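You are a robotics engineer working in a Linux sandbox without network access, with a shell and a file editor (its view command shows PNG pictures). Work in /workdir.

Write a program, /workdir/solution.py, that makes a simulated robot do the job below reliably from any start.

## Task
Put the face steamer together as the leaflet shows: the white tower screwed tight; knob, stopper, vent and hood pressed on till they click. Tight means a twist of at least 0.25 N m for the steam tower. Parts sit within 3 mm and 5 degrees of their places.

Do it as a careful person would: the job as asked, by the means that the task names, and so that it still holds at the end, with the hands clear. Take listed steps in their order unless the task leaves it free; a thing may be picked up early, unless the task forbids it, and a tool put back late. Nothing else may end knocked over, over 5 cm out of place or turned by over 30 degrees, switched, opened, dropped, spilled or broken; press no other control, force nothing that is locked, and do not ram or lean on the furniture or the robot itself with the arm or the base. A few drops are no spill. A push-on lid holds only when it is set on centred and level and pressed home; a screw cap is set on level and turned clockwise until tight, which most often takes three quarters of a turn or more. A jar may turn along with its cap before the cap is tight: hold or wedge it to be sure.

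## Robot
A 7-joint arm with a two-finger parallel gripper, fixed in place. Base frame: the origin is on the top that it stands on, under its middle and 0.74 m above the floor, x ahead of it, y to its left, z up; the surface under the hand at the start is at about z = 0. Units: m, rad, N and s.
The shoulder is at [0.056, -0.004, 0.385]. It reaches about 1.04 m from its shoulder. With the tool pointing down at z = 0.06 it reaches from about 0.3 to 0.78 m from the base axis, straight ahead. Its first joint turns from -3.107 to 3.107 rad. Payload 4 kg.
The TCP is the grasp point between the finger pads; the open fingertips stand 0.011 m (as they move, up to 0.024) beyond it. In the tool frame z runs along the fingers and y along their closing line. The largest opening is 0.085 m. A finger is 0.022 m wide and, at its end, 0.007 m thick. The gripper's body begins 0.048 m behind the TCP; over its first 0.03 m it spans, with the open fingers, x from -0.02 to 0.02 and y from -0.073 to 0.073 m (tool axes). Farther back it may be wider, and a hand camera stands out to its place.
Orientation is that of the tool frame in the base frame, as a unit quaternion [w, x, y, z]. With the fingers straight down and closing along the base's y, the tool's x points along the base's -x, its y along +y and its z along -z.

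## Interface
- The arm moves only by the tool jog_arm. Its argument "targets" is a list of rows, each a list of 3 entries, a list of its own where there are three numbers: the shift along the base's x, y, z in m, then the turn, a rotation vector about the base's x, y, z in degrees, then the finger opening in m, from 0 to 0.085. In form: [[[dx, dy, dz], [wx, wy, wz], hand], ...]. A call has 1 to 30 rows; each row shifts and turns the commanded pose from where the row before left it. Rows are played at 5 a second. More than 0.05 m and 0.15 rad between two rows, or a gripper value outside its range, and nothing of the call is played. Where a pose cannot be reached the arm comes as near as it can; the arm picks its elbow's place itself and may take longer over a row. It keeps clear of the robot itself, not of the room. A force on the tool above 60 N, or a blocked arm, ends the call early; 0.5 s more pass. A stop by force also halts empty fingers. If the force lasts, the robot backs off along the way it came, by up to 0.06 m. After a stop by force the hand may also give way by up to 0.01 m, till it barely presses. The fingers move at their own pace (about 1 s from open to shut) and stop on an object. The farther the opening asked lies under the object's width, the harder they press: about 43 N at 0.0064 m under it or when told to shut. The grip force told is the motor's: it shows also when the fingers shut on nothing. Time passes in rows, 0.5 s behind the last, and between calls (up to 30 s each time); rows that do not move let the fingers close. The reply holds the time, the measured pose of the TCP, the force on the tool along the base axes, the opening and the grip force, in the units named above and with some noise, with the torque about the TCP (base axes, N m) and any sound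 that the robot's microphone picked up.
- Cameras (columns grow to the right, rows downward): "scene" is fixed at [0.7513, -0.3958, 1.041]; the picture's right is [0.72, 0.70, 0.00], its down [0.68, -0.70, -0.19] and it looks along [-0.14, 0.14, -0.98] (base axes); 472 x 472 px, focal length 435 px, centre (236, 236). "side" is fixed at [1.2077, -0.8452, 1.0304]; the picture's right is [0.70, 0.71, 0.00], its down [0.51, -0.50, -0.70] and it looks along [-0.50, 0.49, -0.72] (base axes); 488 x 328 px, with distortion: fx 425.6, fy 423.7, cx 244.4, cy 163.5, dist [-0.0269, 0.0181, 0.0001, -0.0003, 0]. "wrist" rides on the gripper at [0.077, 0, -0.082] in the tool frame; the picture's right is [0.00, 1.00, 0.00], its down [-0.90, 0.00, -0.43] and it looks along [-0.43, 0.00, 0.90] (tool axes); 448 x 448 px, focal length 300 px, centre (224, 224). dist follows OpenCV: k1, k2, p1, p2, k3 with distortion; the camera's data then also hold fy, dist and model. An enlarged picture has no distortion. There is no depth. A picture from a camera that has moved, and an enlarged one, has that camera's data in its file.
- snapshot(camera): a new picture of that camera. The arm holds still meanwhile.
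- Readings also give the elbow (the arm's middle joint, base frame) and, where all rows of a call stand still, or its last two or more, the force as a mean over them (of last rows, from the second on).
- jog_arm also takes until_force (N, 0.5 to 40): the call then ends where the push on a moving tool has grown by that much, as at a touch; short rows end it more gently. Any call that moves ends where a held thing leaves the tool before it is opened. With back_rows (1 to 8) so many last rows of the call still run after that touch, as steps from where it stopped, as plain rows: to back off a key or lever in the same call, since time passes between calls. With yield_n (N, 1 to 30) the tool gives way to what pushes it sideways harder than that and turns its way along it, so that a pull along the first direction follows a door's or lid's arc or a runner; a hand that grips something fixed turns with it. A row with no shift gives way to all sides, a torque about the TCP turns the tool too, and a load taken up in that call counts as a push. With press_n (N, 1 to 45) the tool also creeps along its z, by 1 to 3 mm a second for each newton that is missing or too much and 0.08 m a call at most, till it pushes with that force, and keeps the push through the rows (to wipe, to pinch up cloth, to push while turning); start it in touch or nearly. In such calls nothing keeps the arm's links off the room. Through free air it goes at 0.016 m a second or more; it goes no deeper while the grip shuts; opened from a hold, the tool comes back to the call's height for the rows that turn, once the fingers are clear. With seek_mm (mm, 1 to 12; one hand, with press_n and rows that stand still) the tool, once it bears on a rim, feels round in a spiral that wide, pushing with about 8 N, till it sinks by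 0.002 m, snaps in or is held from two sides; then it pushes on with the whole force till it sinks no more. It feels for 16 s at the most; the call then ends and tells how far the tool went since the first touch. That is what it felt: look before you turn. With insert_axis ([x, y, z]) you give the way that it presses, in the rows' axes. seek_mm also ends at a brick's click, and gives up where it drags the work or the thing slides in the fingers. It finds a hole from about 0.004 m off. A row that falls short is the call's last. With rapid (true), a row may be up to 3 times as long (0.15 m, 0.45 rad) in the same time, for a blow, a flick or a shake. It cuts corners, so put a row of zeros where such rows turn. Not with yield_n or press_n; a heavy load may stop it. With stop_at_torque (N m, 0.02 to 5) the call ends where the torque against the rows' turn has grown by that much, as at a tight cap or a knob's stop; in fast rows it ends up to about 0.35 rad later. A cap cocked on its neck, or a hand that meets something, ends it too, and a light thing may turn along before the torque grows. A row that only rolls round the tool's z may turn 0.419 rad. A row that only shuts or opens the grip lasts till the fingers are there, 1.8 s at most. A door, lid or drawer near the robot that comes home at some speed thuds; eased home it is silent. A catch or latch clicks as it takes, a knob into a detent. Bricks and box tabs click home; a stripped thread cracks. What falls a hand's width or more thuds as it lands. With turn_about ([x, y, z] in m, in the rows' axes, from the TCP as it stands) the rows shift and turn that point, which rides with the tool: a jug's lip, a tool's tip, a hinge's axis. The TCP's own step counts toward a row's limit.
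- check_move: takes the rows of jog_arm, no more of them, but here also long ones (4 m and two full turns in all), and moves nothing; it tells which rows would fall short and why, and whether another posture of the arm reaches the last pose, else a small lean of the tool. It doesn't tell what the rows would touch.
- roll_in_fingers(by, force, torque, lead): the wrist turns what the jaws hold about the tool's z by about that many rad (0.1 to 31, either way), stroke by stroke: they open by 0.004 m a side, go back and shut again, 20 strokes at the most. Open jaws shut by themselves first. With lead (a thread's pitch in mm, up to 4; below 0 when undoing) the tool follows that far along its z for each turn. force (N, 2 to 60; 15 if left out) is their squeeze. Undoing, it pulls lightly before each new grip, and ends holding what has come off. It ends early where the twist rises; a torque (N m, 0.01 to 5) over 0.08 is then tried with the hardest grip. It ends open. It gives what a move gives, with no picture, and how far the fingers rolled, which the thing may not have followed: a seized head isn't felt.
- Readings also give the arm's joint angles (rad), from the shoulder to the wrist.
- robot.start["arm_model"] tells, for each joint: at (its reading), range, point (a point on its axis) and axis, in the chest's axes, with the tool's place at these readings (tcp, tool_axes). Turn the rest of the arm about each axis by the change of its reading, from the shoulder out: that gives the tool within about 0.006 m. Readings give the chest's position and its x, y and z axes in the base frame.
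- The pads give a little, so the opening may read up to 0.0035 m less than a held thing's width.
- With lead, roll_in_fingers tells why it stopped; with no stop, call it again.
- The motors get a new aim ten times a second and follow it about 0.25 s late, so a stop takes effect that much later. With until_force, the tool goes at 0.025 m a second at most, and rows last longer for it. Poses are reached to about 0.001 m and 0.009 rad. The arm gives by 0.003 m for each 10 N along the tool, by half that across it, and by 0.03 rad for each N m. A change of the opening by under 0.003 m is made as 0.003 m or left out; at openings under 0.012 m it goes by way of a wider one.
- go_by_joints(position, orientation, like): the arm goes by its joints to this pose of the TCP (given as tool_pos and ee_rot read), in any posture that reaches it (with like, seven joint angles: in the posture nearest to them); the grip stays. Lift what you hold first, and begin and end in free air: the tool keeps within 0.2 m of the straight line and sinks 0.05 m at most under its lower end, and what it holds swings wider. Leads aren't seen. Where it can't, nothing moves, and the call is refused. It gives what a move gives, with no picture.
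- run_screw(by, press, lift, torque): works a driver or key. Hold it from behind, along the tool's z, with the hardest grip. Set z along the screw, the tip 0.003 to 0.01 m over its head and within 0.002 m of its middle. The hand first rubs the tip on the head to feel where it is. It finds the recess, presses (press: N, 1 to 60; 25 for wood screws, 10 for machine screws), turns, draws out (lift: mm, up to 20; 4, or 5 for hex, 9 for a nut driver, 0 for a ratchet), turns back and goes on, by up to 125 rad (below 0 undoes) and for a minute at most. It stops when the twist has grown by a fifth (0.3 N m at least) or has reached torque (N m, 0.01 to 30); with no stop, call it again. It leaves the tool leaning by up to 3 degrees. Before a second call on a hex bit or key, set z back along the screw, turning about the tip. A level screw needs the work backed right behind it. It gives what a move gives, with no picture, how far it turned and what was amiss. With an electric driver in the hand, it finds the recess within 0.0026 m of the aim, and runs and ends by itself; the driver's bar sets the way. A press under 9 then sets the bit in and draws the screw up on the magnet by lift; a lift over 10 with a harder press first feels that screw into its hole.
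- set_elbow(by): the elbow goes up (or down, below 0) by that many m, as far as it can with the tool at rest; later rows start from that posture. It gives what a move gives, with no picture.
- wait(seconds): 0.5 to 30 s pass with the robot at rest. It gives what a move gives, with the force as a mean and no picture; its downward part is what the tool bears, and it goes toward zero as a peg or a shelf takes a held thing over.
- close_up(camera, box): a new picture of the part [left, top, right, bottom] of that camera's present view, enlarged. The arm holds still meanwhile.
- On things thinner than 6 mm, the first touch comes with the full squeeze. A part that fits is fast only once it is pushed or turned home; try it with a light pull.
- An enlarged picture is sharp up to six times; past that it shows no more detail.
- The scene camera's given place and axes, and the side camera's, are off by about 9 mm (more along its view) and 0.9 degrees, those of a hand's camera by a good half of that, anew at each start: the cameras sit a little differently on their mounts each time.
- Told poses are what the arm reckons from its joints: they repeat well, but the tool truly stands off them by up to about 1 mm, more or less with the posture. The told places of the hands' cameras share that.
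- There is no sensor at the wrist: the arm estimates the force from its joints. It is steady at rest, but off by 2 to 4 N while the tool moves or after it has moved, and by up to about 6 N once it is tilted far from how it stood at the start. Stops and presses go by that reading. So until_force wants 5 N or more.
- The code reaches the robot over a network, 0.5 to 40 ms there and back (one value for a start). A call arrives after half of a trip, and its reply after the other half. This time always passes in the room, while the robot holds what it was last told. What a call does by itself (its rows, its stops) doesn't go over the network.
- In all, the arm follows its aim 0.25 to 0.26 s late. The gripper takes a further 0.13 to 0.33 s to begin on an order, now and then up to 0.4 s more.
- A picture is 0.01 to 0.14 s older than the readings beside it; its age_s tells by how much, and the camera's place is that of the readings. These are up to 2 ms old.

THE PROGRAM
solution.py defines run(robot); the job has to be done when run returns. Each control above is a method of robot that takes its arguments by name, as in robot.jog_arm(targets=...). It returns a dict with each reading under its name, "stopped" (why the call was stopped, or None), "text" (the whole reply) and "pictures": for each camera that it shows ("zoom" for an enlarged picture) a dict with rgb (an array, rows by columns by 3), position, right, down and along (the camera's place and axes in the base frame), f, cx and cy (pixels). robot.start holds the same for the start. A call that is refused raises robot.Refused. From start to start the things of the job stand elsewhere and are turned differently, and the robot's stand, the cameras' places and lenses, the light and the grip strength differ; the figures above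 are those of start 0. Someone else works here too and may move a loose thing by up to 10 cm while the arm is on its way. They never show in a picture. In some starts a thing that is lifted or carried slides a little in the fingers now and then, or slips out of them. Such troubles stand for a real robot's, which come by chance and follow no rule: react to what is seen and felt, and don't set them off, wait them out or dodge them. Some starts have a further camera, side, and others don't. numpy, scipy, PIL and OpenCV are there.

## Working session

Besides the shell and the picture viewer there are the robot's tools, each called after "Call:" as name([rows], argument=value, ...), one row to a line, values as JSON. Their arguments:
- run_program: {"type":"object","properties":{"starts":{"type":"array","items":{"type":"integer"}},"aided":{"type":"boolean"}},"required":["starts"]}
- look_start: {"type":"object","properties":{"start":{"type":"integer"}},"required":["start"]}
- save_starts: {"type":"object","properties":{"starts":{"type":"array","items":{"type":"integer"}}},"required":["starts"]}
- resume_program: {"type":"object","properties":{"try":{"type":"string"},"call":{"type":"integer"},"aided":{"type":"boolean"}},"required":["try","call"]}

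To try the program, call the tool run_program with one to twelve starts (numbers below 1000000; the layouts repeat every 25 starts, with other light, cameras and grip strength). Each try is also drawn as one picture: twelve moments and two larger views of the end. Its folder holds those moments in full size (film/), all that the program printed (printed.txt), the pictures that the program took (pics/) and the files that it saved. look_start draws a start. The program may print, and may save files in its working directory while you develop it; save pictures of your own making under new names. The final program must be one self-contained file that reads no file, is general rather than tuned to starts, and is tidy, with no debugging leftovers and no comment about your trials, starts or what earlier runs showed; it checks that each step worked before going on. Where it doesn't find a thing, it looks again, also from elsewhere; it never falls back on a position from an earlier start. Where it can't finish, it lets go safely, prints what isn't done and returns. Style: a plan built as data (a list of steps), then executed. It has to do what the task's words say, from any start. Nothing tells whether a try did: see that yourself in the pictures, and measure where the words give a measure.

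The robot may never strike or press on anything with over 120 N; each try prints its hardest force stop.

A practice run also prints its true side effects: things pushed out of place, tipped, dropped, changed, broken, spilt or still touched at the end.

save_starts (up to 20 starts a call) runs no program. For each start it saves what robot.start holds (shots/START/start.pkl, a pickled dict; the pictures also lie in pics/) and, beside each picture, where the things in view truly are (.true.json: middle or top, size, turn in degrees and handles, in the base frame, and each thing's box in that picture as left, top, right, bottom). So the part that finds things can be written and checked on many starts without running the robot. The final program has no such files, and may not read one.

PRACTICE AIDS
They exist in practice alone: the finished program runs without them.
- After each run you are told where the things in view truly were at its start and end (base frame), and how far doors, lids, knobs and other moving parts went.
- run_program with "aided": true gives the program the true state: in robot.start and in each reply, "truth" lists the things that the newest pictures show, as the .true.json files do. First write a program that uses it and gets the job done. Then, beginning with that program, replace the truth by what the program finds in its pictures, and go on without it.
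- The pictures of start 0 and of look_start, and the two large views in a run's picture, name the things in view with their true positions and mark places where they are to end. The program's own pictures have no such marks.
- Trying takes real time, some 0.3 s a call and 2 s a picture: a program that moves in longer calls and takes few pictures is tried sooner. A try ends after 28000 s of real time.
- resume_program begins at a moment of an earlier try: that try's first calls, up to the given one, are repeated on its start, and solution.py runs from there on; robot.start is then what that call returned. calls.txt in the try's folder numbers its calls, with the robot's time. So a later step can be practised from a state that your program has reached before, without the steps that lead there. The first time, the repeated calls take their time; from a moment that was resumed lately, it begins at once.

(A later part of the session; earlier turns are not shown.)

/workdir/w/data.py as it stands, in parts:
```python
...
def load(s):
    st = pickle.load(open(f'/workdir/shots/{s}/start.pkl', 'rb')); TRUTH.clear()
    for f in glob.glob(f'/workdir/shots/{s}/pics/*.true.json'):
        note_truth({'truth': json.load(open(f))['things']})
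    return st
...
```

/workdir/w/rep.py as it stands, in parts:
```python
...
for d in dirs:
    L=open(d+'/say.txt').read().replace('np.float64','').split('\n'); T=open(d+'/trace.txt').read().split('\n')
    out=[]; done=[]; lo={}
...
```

```bash
cd /workdir; sed -n '/surveyed/,$p' runs/032_start7/say.txt | sed 's/np.float64//g; s/  */ /g' | cut -c1-400 | head -22; n=$(grep "in hand knob" runs/032_start7/say.txt | tr -d '[]' | cut -d' ' -f1); awk -v n=$n '$1>=n+5 && $1<=n+24' runs/032_start7/trace.txt | grep -v "snapshot\|close_up" | sed "s/'insert_axis': \[0, 0, -1\]//; s/q\[[^]]*\]//; s/'mean force[^']*'//" | cut -c1-230
```

```text
[61] surveyed 79.5 cpu 26 [('base', 'err[0 0] tilt0/0'), ('leaflet', 'err[0 3] tilt0/0'), ('hood', 'err[0 0 0] tilt0/0'), ('tank', 'err[0 1 0] tilt0/0'), ('vent', 'err[0 0 0] tilt0/0'), ('tower', 'err[1 1 0] tilt90/91'), ('seal', 'err[0 0 0] tilt0/0'), ('wick', 'err[1 2 0] tilt0/0'), ('filter', 'err[0 0 0] tilt0/0'), ('stopper', 'err[0 1 0] tilt0/0'), ('knob', 'err[ 831 -358 -11] tilt0/0'), ('cup'
[61] PICK knob cost 0.72 lean 0 tool 0 [0.776 0.04 0.027] [ 0. 0. 26.6] 0.0436
[66] sight knob [0.8 1. ] err[0 0 0] tilt0/0 gap 0.0432 0.1
[68] sight knob [0.75 1. ] err[0 1 0] tilt0/0 gap 0.0432 0.1
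[73] sight knob [0.45 0.85] err[-1 -1 0] tilt0/0 gap 0.0256 40.8
[73] in hand knob [-0.7 0.9 26.9] [-2.1 0. 3.5]
[77] hold knob [0.41 0.85] 0.5 slid [0. 0. 0.] [0. 0. 0.] err[-1 0 0] tilt0/0 foot 108.3 [0.108, 0.124] 0.0256 40.7
[79] seat [0.64 0.31] err[0 0] tilt0/0
[85] hold knob [0.48 0.85] 0.5 slid [0. 0. 0.] [0. 0. 0.] err[ 0 0 -1] tilt1/12 foot 60.5 [0.058, 0.081] 0.0256 40.6
[91] seat [0.52 0.41] err[0 0] tilt0/0
[92] BACK OFF it is not on its seat
[93] visit [0.61 0.17 0. ] True ['knob']
[96] confirm knob False [0.64 0.49] err[146 343 5] tilt90/180
[97] visit [ 0.46 -0.01 0.01] True ['knob']
[100] confirm knob True [0.72 1. ] err[0 0 0] tilt180/180
[102] BACK OFF there is no way to take it
[103] visit [ 0.46 -0.01 0. ] True ['knob']
[106] confirm knob True [0.75 1. ] err[0 0 0] tilt180/180
[108] BACK OFF there is no way to take it
[109] visit [ 0.46 -0.01 0. ] True ['knob']
[112] confirm knob True [0.76 1. ] err[0 0 0] tilt180/180
[114] BACK OFF there is no way to take it
78 jog_arm 3 [  0.4   0.1 -32.7] 0.0176 {'until_force': 9} | t110.7 p[605.8 169.6 102.4] F[-0.9, 0.3, 0.6] M[0.06, -0.06, 0.17] g0.0256 40.7  []
80 jog_arm 1 [-0.5 -0.2 -8. ] 0.0176 {'until_force': 9} | t111.7 p[605.8 169.3  94.6] F[-1.6, -0.7, 0.4] M[0.18, -0.24, 0.12] g0.0256 40.8  []
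81 jog_arm 1 [-0.  -0.4 -1. ] 0.0176  | t112.4 p[605.6 169.3  93.3] F[-1.4, -1.3, 0.5] M[0.24, -0.32, 0.19] g0.0256 40.1  []
82 jog_arm 6 [  0.    0.  -10.9] 0.0176 {'until_force': 6} | t114.1 p[605.8 169.1  89.1] F[0.0, -2.0, 0.8] M[0.3, -0.02, 0.12] g0.0256 40.6  ['stopped in row 6: the force on the tool changed by as much as was asked; the commanded 
83 jog_arm 4 [ 0.   0.  -6.7] 0.0176 {'until_force': 14} | t115.4 p[605.9 169.2  89.1] F[-4.8, -3.4, 12.9] M[0.2, 0.14, 0.11] g0.0256 40.4  []
84 jog_arm 4 [ 0.   0.  -6.7] 0.0176 {'until_force': np.float64(20.05)} | t116.8 p[608.3 169.7  87.4] F[-3.7, -3.1, 15.9] M[-0.02, -0.24, 0.1] g0.0256 40.6  []
86 jog_arm 1 [0. 0. 0.] 0.0356  | t118.4 p[608.3 169.5  87.1] F[-0.3, -1.4, -0.5] M[0.26, -0.12, 0.05] g0.036 0.1  []
87 jog_arm 3 [ 0.  0. 30.] 0.0356  | t119.6 p[605.4 169.2 105.3] F[-1.4, 0.1, -0.2] M[0.11, -0.17, -0.02] g0.036 0.0  []
88 jog_arm 2 [ 0.   0.  24.1] 0.0356  | t120.5 p[605.3 169.  129.3] F[0.2, 0.9, -1.3] M[0.0, 0.0, 0.04] g0.036 0.0  []
89 jog_arm 3 [-0.4 -1.4  1.1] 0.0  | t121.6 p[605.5 168.2 130.8] F[0.2, 1.1, -0.6] M[-0.14, -0.01, -0.04] g0.0 21.8  []
93 jog_arm 1 [0. 0. 0.] 0.0  | t123.5 p[605.2 168.1 130.6] F[0.1, 1.1, -0.6] M[-0.13, -0.01, -0.04] g0.0 39.1  []
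94 jog_arm 4 [46.  13.5 48.9] 0.0  | t124.8 p[651.2 181.5 179.7] F[0.1, -0.8, 1.4] M[0.13, 0.01, 0.06] g0.0 39.6  []
```

View /workdir/runs/032_start14/film.png

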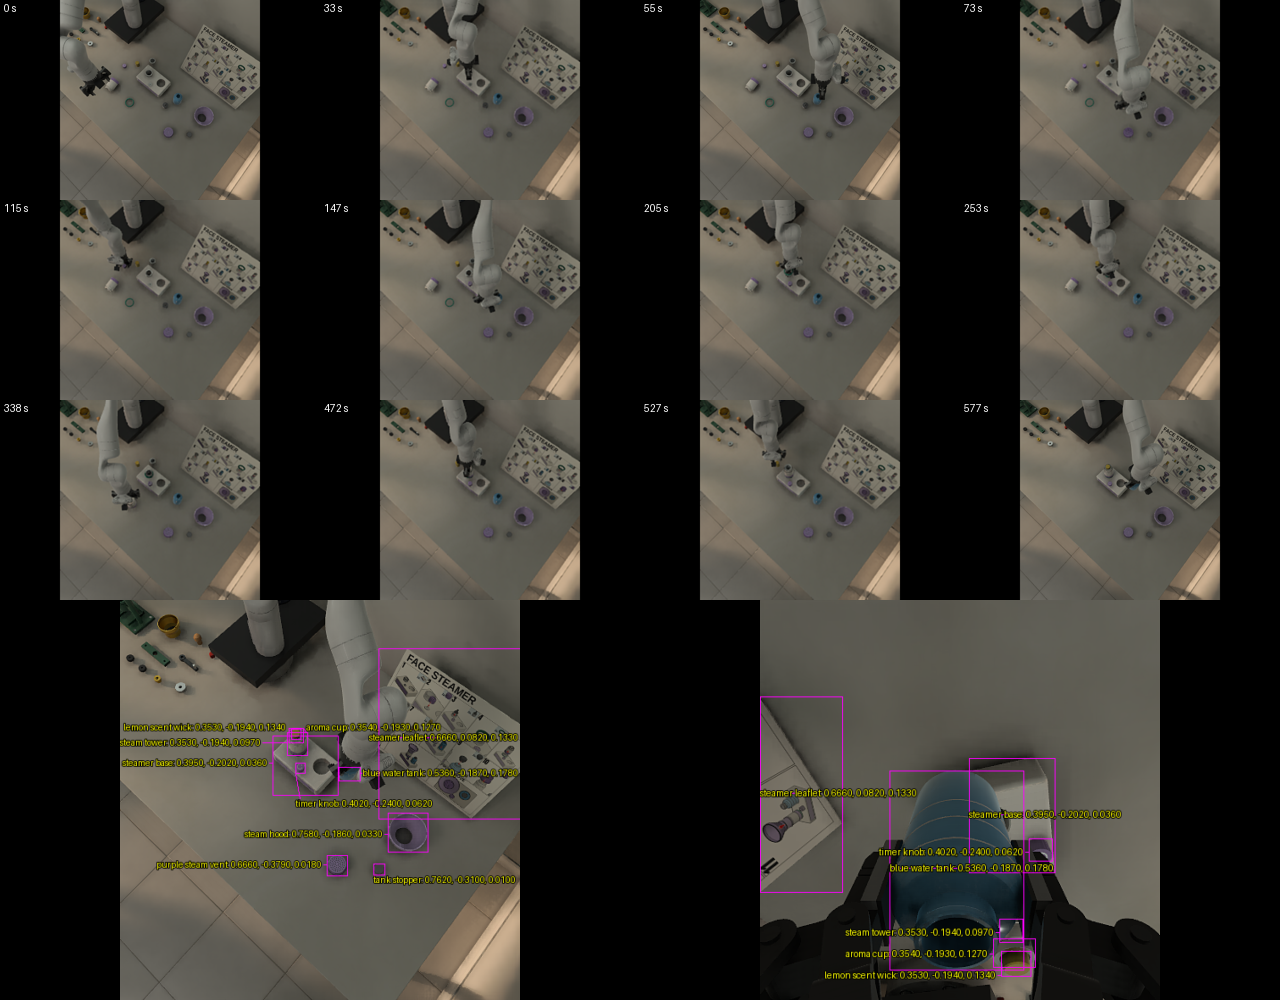

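```bash
cd /workdir; grep -n "blocked" runs/032_start14/trace.txt | sed "s/; the commanded.*//; s/M\[[^]]*\]//" | cut -d: -f2- | cut -c1-230 | head -12; grep -B2 -m1 "blocked" runs/032_start14/trace.txt | cut -c1-200; ls shots/14 shots/14/pics; grep -h "uplighter\|lamp" -r runs/*/printed.txt | head; cat w/lamp.py | head -30
```

```text
33 jog_arm 12 [238.1  -9.3  28.1] 0.085  | t55.0 p[ 591.3 -194.9  203.3] F[0.8, -1.9, -0.5]  g0.085 0.0 q[-0.39  0.72 -0.05  1.52  0.04  0.77  0.96] ['the forearm leant on something, up to 64 N', 'hardest press of base, trunk or a
35 jog_arm 12 [-137.  -209.4   19.1] 0.085  | t56.2 p[ 587.5 -197.8  203. ] F[0.7, -1.6, 0.6]  g0.085 0.1 q[-0.39  0.71 -0.04  1.52  0.04  0.78  0.94] ['the forearm leant on something, up to 62 N', 'hardest press of base, trunk or
37 jog_arm 9 [175.2  55.6   0.5] 0.085  | t57.3 p[ 587.7 -199.6  203.7] F[0.4, -0.9, -0.7]  g0.085 0.2 q[-0.38  0.71 -0.04  1.52  0.03  0.77  0.92] ['the forearm leant on something, up to 78 N', 'hardest press of base, trunk or ar
39 jog_arm 9 [174.9  51.4  19.3] 0.085  | t58.4 p[ 587.6 -201.1  204.2] F[1.2, -0.5, 0.0]  g0.085 0.1 q[-0.38  0.71 -0.03  1.52  0.03  0.77  0.9 ] ['the forearm leant on something, up to 71 N', 'hardest press of base, trunk or arm
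71 jog_arm 12 [-354.8 -133.2  -37.8] 0.0436  | t95.5 p[ 674.8 -242.6  182.3] F[0.6, 0.0, 0.4]  g0.0433 0.0 q[-0.28  0.89  0.2   1.25 -0.22  0.79  0.17] ['the upper arm leant on something, up to 40 N', 'hardest press of base, trunk
73 jog_arm 12 [-372.3  -59.4  -37.3] 0.0436  | t97.8 p[ 655.8 -245.7  170. ] F[0.9, -1.7, 0.3]  g0.0433 0.1 q[-0.28  0.88  0.2   1.3  -0.22  0.78  0.17] ['the upper arm leant on something, up to 48 N', 'hardest press of base, trun
75 jog_arm 12 [-358.1  -53.5  -28.7] 0.0436  | t100.0 p[ 643.3 -244.3  161.4] F[0.0, -0.8, 0.4]  g0.0433 0.1 q[-0.29  0.88  0.2   1.33 -0.22  0.77  0.17] ['the upper arm leant on something, up to 55 N', 'hardest press of base, tru
77 jog_arm 12 [-372.9  -45.1  -24.6] 0.0436  | t102.2 p[ 631.8 -244.   153.9] F[0.7, -0.4, -0.8]  g0.0433 0.0 q[-0.29  0.88  0.2   1.36 -0.22  0.76  0.17] ['the upper arm leant on something, up to 42 N', 'hardest press of base, tr
79 jog_arm 12 [-363.5  -43.6  -18.9] 0.0436  | t104.4 p[ 615.1 -250.3  149.8] F[-0.1, 0.1, 1.3]  g0.0433 0.1 q[-0.31  0.87  0.2   1.4  -0.22  0.74  0.18] ['the upper arm leant on something, up to 30 N', 'hardest press of base, tru
427 jog_arm 9 [-136.4    7.6  137.2] 0.0424  | t562.4 p[ 578.7 -198.3  198.3] F[-1.1, -1.8, -0.6]  g0.0491 25.1 q[-0.34  0.78  0.05  1.38 -0.05  0.99  0.13] ['the forearm leant on something, up to 77 N', 'hardest press of base, tr
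428 jog_arm 2 [ 0.   0.  37.6] 0.0424  | t563.1 p[ 576.8 -197.9  198. ] F[0.6, -2.2, -0.8]  g0.0491 25.5 q[-0.34  0.78  0.05  1.39 -0.04  0.99  0.13] ['the forearm leant on something, up to 65 N', 'hardest press of base, trunk or 
429 jog_arm 7 [-131.6    6.7   37.8] 0.0424  | t564.0 p[ 574.8 -197.6  197.8] F[-1.1, -1.3, -0.3]  g0.0491 25.2 q[-0.34  0.78  0.05  1.39 -0.04  0.99  0.13] ['the forearm leant on something, up to 57 N', 'hardest press of base, tr
31 close_up    {'camera': 'wrist'} | tNone p0 FNone MNone gNone None q0 
32 snapshot    {'camera': 'scene'} | tNone p0 FNone MNone gNone None q0 
33 jog_arm 12 [238.1  -9.3  28.1] 0.085  | t55.0 p[ 591.3 -194.9  203.3] F[0.8, -1.9, -0.5] M[0.35, 0.05, 0.15] g0.085 0.0 q[-0.39  0.72 -0.05  1.52  0.04  0.77  0.96] ['the forearm leant on something
shots/14:
pics
start.pkl

shots/14/pics:
000_scene.json
000_scene.png
000_scene.true.json
000_side.json
000_side.png
000_side.true.json
000_wrist.json
000_wrist.png
000_wrist.true.json
import pickle,numpy as np,json,glob
from scipy.optimize import least_squares
P={2:((0,0),[(0,185),(60,180),(120,155),(170,118),(210,68),(232,10)],[(94,267),(272,114)]),
4:((613,0),[(812,0),(860,22),(930,41),(1010,47),(1100,36),(1178,8)],[(926,191),(1150,161)]),
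16:((1226,0),[(1335,0),(1400,38),(1480,55),(1560,61),(1650,48),(1720,22),(1755,0)],[(1511,153),(1735,135)]),
19:((0,613),[(0,758),(60,780),(130,788),(200,776),(270,748),(330,695),(380,617)],[(271,758),(445,757)])}
D=[]
for s,(o,pts,cs) in P.items():
    c=pickle.load(open(f'shots/{s}/start.pkl','rb'))['pictures']['scene']
    def rays(p):
        p=(np.array(p,float)-o)/1.3
        return ((p[:,:1]-c['cx'])/c['f'])*c['right']+((p[:,1:]-c['cy'])/c['f'])*c['down']+c['along']
    e=np.array(c['position']); r=rays(cs); q=e+r*(-e[2]/r[:,2:])
    x=(q[1]-q[0]); print(s,'width',np.linalg.norm(x)); x/=np.linalg.norm(x); y=np.cross([0,0,1],x); R=np.c_[x,y,[0,0,1]]
    org=q.mean(0)+y*0.0965
    D.append(((e-org)@R,rays(pts)@R)); print(' cam',D[-1][0].round(2),'robot',((np.array([0.06,0,0])-org)@R).round(2))
def f(v): return np.concatenate([np.linalg.norm((e+r*((v[2]-e[2])/r[:,2:]))[:,:2]-v[:2],axis=1)-v[3] for e,r in D])
o=least_squares(f,[-0.3,-0.2,0.85,0.15]); print(o.x,np.round(o.fun*1000))
```

```bash
cd /workdir; grep -m1 "blocked" runs/032_start14/trace.txt | cut -c150-700; python3 - <<'EOF'
import cv2, numpy as np, glob, pickle
ims=[]
for s in range(20):
    st=pickle.load(open(f'/workdir/shots/{s}/start.pkl','rb')); p=st['pictures']
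    print(s, np.round(st['tool_pos'],2), np.round(st['elbow'],2), np.round(p['scene']['position'],2), 'side' in p)
    if 'side' in p:
        im=cv2.resize(p['side']['rgb'],(400,270)); cv2.putText(im,str(s),(5,25),0,0.9,(255,0,0),2); ims.append(im)
while len(ims)%4: ims.append(0*ims[0])
cv2.imwrite('/workdir/w/a.png',np.vstack([np.hstack(ims[i:i+4]) for i in range(0,len(ims),4)])[...,::-1])
EOF
```

```text
 0.04  0.77  0.96] ['the forearm leant on something, up to 64 N', 'hardest press of base, trunk or arm so far: 64 N', 'stopped in row 12: the arm was blocked (forearm on something outside); the commanded pose is now the measured ']
0 [ 0.38 -0.39  0.32] [ 0.2  -0.16  0.75] [ 0.75 -0.4   1.04] True
1 [ 0.32 -0.28  0.31] [ 0.14 -0.09  0.79] [ 0.51 -0.65  0.99] True
2 [0.3  0.46 0.31] [0.12 0.22 0.74] [ 0.63 -0.14  1.35] True
3 [ 0.4  -0.23  0.26] [ 0.22 -0.06  0.77] [ 0.15 -0.81  1.02] True
4 [ 0.46 -0.02  0.35] [0.18 0.08 0.78] [ 0.37 -0.47  1.13] True
5 [0.46 0.02 0.36] [ 0.22 -0.18  0.73] [0.4  0.04 1.04] True
6 [0.45 0.08 0.31] [ 0.23 -0.1   0.75] [ 0.64 -0.67  1.07] True
7 [0.52 0.07 0.36] [ 0.29 -0.14  0.71] [ 0.64 -0.19  1.45] True
8 [ 0.54 -0.05  0.3 ] [0.28 0.08 0.73] [0.42 0.48 1.06] True
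9 [0.46 0.23 0.32] [0.25 0.03 0.76] [ 0.55 -0.11  1.01] True
10 [0.51 0.11 0.28] [ 0.3  -0.1   0.72] [ 0.7  -0.38  1.01] True
11 [ 0.53 -0.24  0.29] [ 0.32 -0.04  0.71] [ 0.84 -0.06  1.07] True
12 [0.2  0.39 0.27] [0.14 0.14 0.77] [0.36 0.38 1.08] True
13 [ 0.24 -0.39  0.34] [ 0.12 -0.13  0.78] [ 0.67 -0.55  1.11] True
14 [ 0.3  -0.45  0.26] [ 0.18 -0.21  0.73] [ 0.72 -0.51  1.06] True
15 [ 0.39 -0.24  0.27] [ 0.21 -0.06  0.77] [ 0.47 -0.73  1.39] True
16 [ 0.43 -0.    0.35] [ 0.26 -0.27  0.64] [ 0.43 -0.41  1.07] True
17 [0.31 0.31 0.28] [0.17 0.1  0.78] [0.69 0.01 1.05] True
18 [-0.08 -0.42  0.31] [ 0.01 -0.16  0.77] [-0.09 -0.74  1.  ] True
19 [ 0.35 -0.3   0.36] [ 0.15 -0.09  0.79] [ 0.42 -0.22  1.11] True
```

View /workdir/w/a.png

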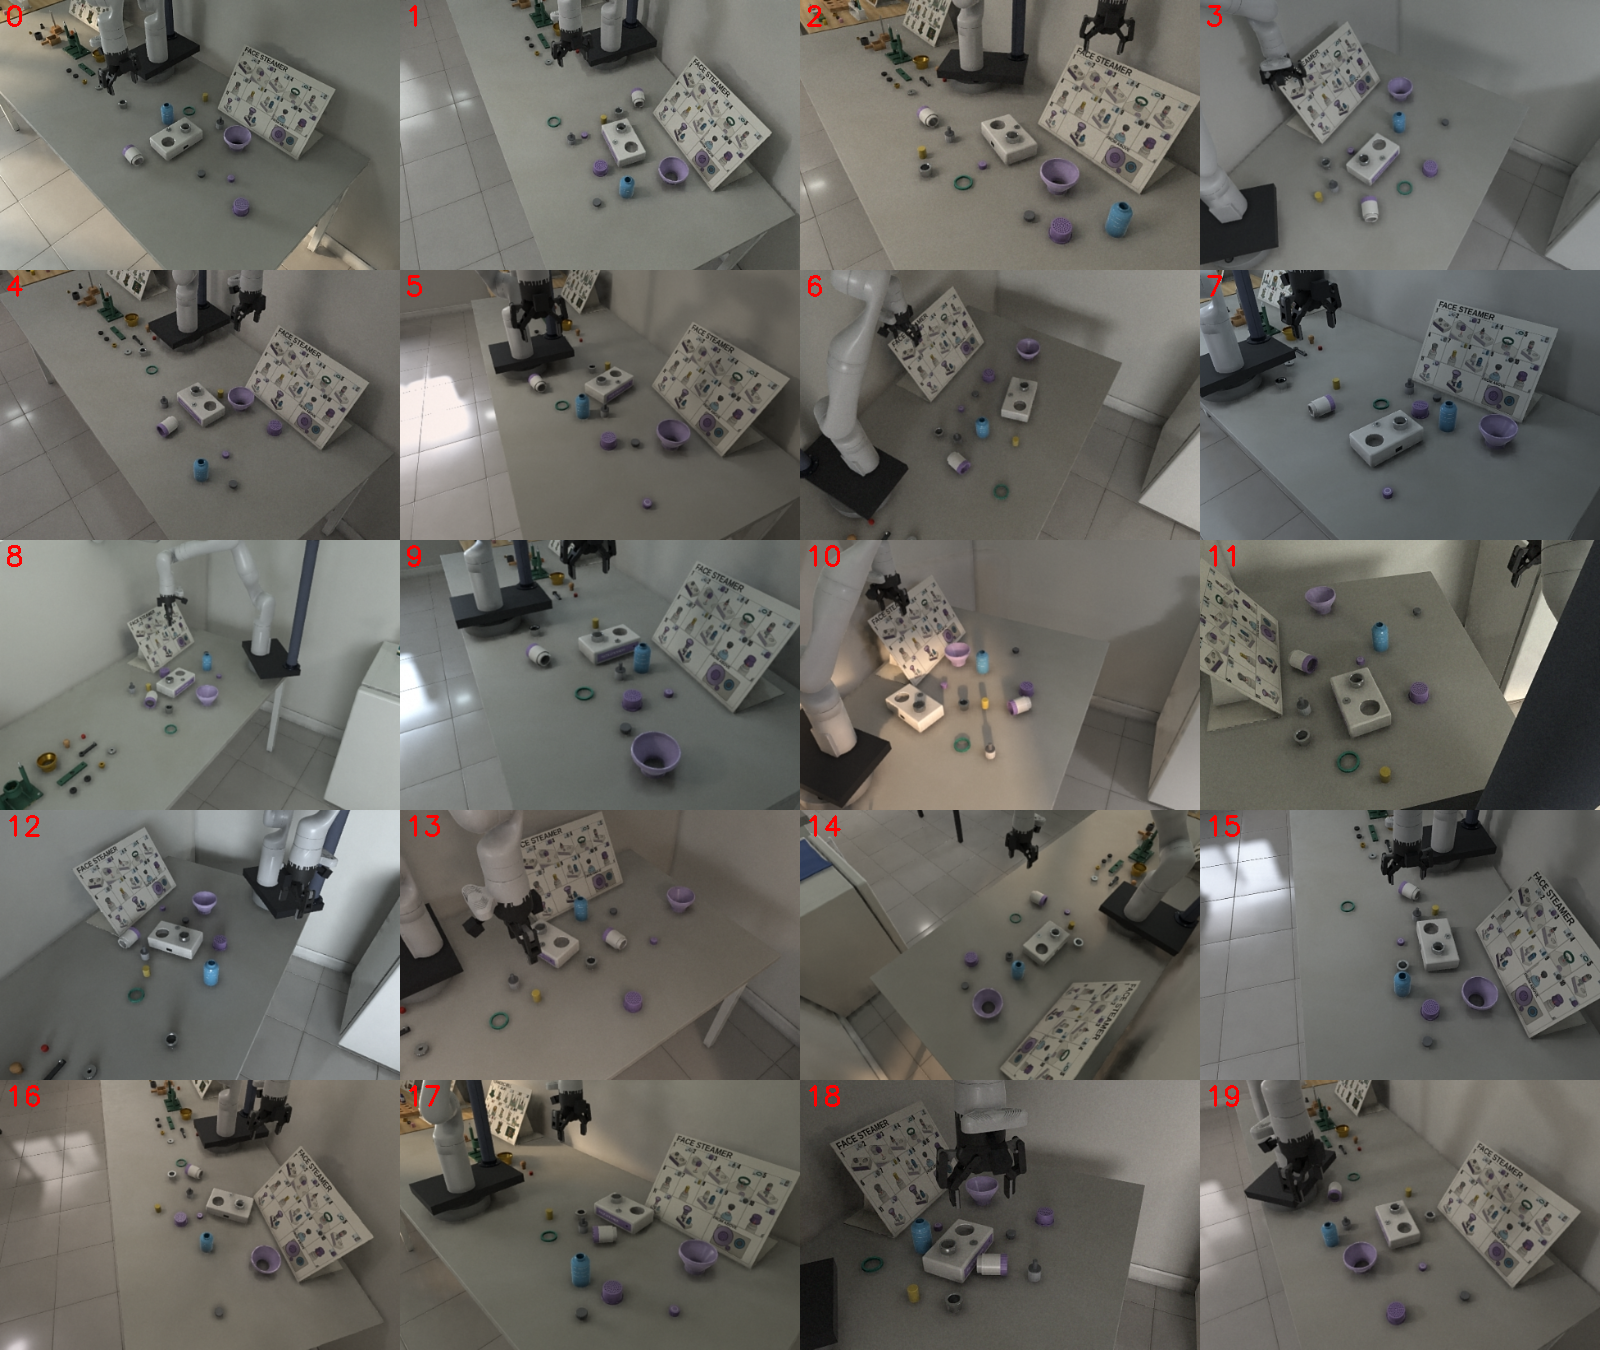

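```bash
cd /workdir; python3 w/lamp.py; grep -l "leant" runs/*/* 2>/dev/null | head -20; cat w/dev/exp14.py | head -30; ls runs/027_start8 runs/026_start8 runs/027_start8/pics | head -40
```

```text
2 width 0.4140911539165121
 cam [-0.27 -0.68  1.35] robot [-0.56 -0.16  0.  ]
4 width 0.4266735720202119
 cam [-0.29 -0.58  1.13] robot [-0.6  -0.11  0.  ]
16 width 0.4276116010431718
 cam [-0.21 -0.55  1.07] robot [-0.58 -0.14  0.  ]
19 width 0.4256556657137768
 cam [-0.14 -0.47  1.11] robot [-0.55 -0.56  0.  ]
[-0.19719445 -0.30754279  0.87943568  0.12025378] [-18.  -8.   2.  13.  26.  39.  15.   7.  -2. -10. -15. -15.   6.  10.
  11.  14.  16.  18.  18.   4.  -7. -18. -27. -30. -30. -21.]
runs/008_start8/trace.txt
runs/032_start14/trace.txt

def run(robot):
    arm, cell = resumed(robot, held='hood', grip=0.0); B = SteamerBase
    try:
        for n in ('filter', 'cup', 'wick'): del cell.things[n]
        part = cell.held; vent = cell.things['vent']
        tool = Pose(vent.pose.p * [1, 1, 0] + UP * 0.178, part.pose.R).times(cell.in_hand.inverse())
        cell.travel(tool)
        v = arm.look(at=vent.centre, size=0.14); save_overlay('hood_c', v, [part, vent, cell.things['base']], cell.others()); print(TRUTH['hood'], part.centre)
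        tool = tool.shifted(-UP * 0.014); arm.move([tool]); arm.trim(tool); bottom(cell, 'over')
        arm.feel(-UP * 0.045, 6); bottom(cell, 'felt')
        save_overlay('hood_e', arm.look(at=cell.held.centre, size=0.1), [cell.held], cell.others()); print(TRUTH['hood'])
        release(cell, 0.012, 0.03)
        top = part.pose.out(UP * 0.066)
        arm.shift(UP * max(0, top[2] + 0.032 - arm.aim.p[2])); arm.grip = 0.066
        arm.move(blend(arm.aim, Pose(np.r_[top[:2], arm.aim.p[2]], arm.aim.R), 0.02))
        arm.feel(-UP * 0.06, 6); show(arm, 'top')
        save_overlay('hood_f', arm.look(), [part], cell.others())
        for f in (15, 25, 35, 44):
            arm.press(f, 6, yield_n=3); show(arm, f'push{f}')
            if arm.clicked: break
        arm.press(2, 4); arm.shift(UP * 0.04)
        report(cell, part)
    finally:
        pickle.dump(LOG, open('log.pkl', 'wb'))
runs/026_start8:
calls.txt
film
film.png
hood_a.jpg
hood_b.jpg
log.pkl
pics
printed.txt
solution.py
trace.txt

runs/027_start8:
calls.txt
film
film.png
hood_c.jpg
hood_d.jpg
hood_e.jpg
hood_f.jpg
log.pkl
pics
printed.txt
solution.py
trace.txt

runs/027_start8/pics:
420_scene.json
420_scene.png
421_wrist.json
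421_wrist.png
423_zoom.json
423_zoom.png
426_zoom.json
426_zoom.png
429_zoom.json
429_zoom.png
433_wrist.json
433_wrist.png
441_zoom.json
```

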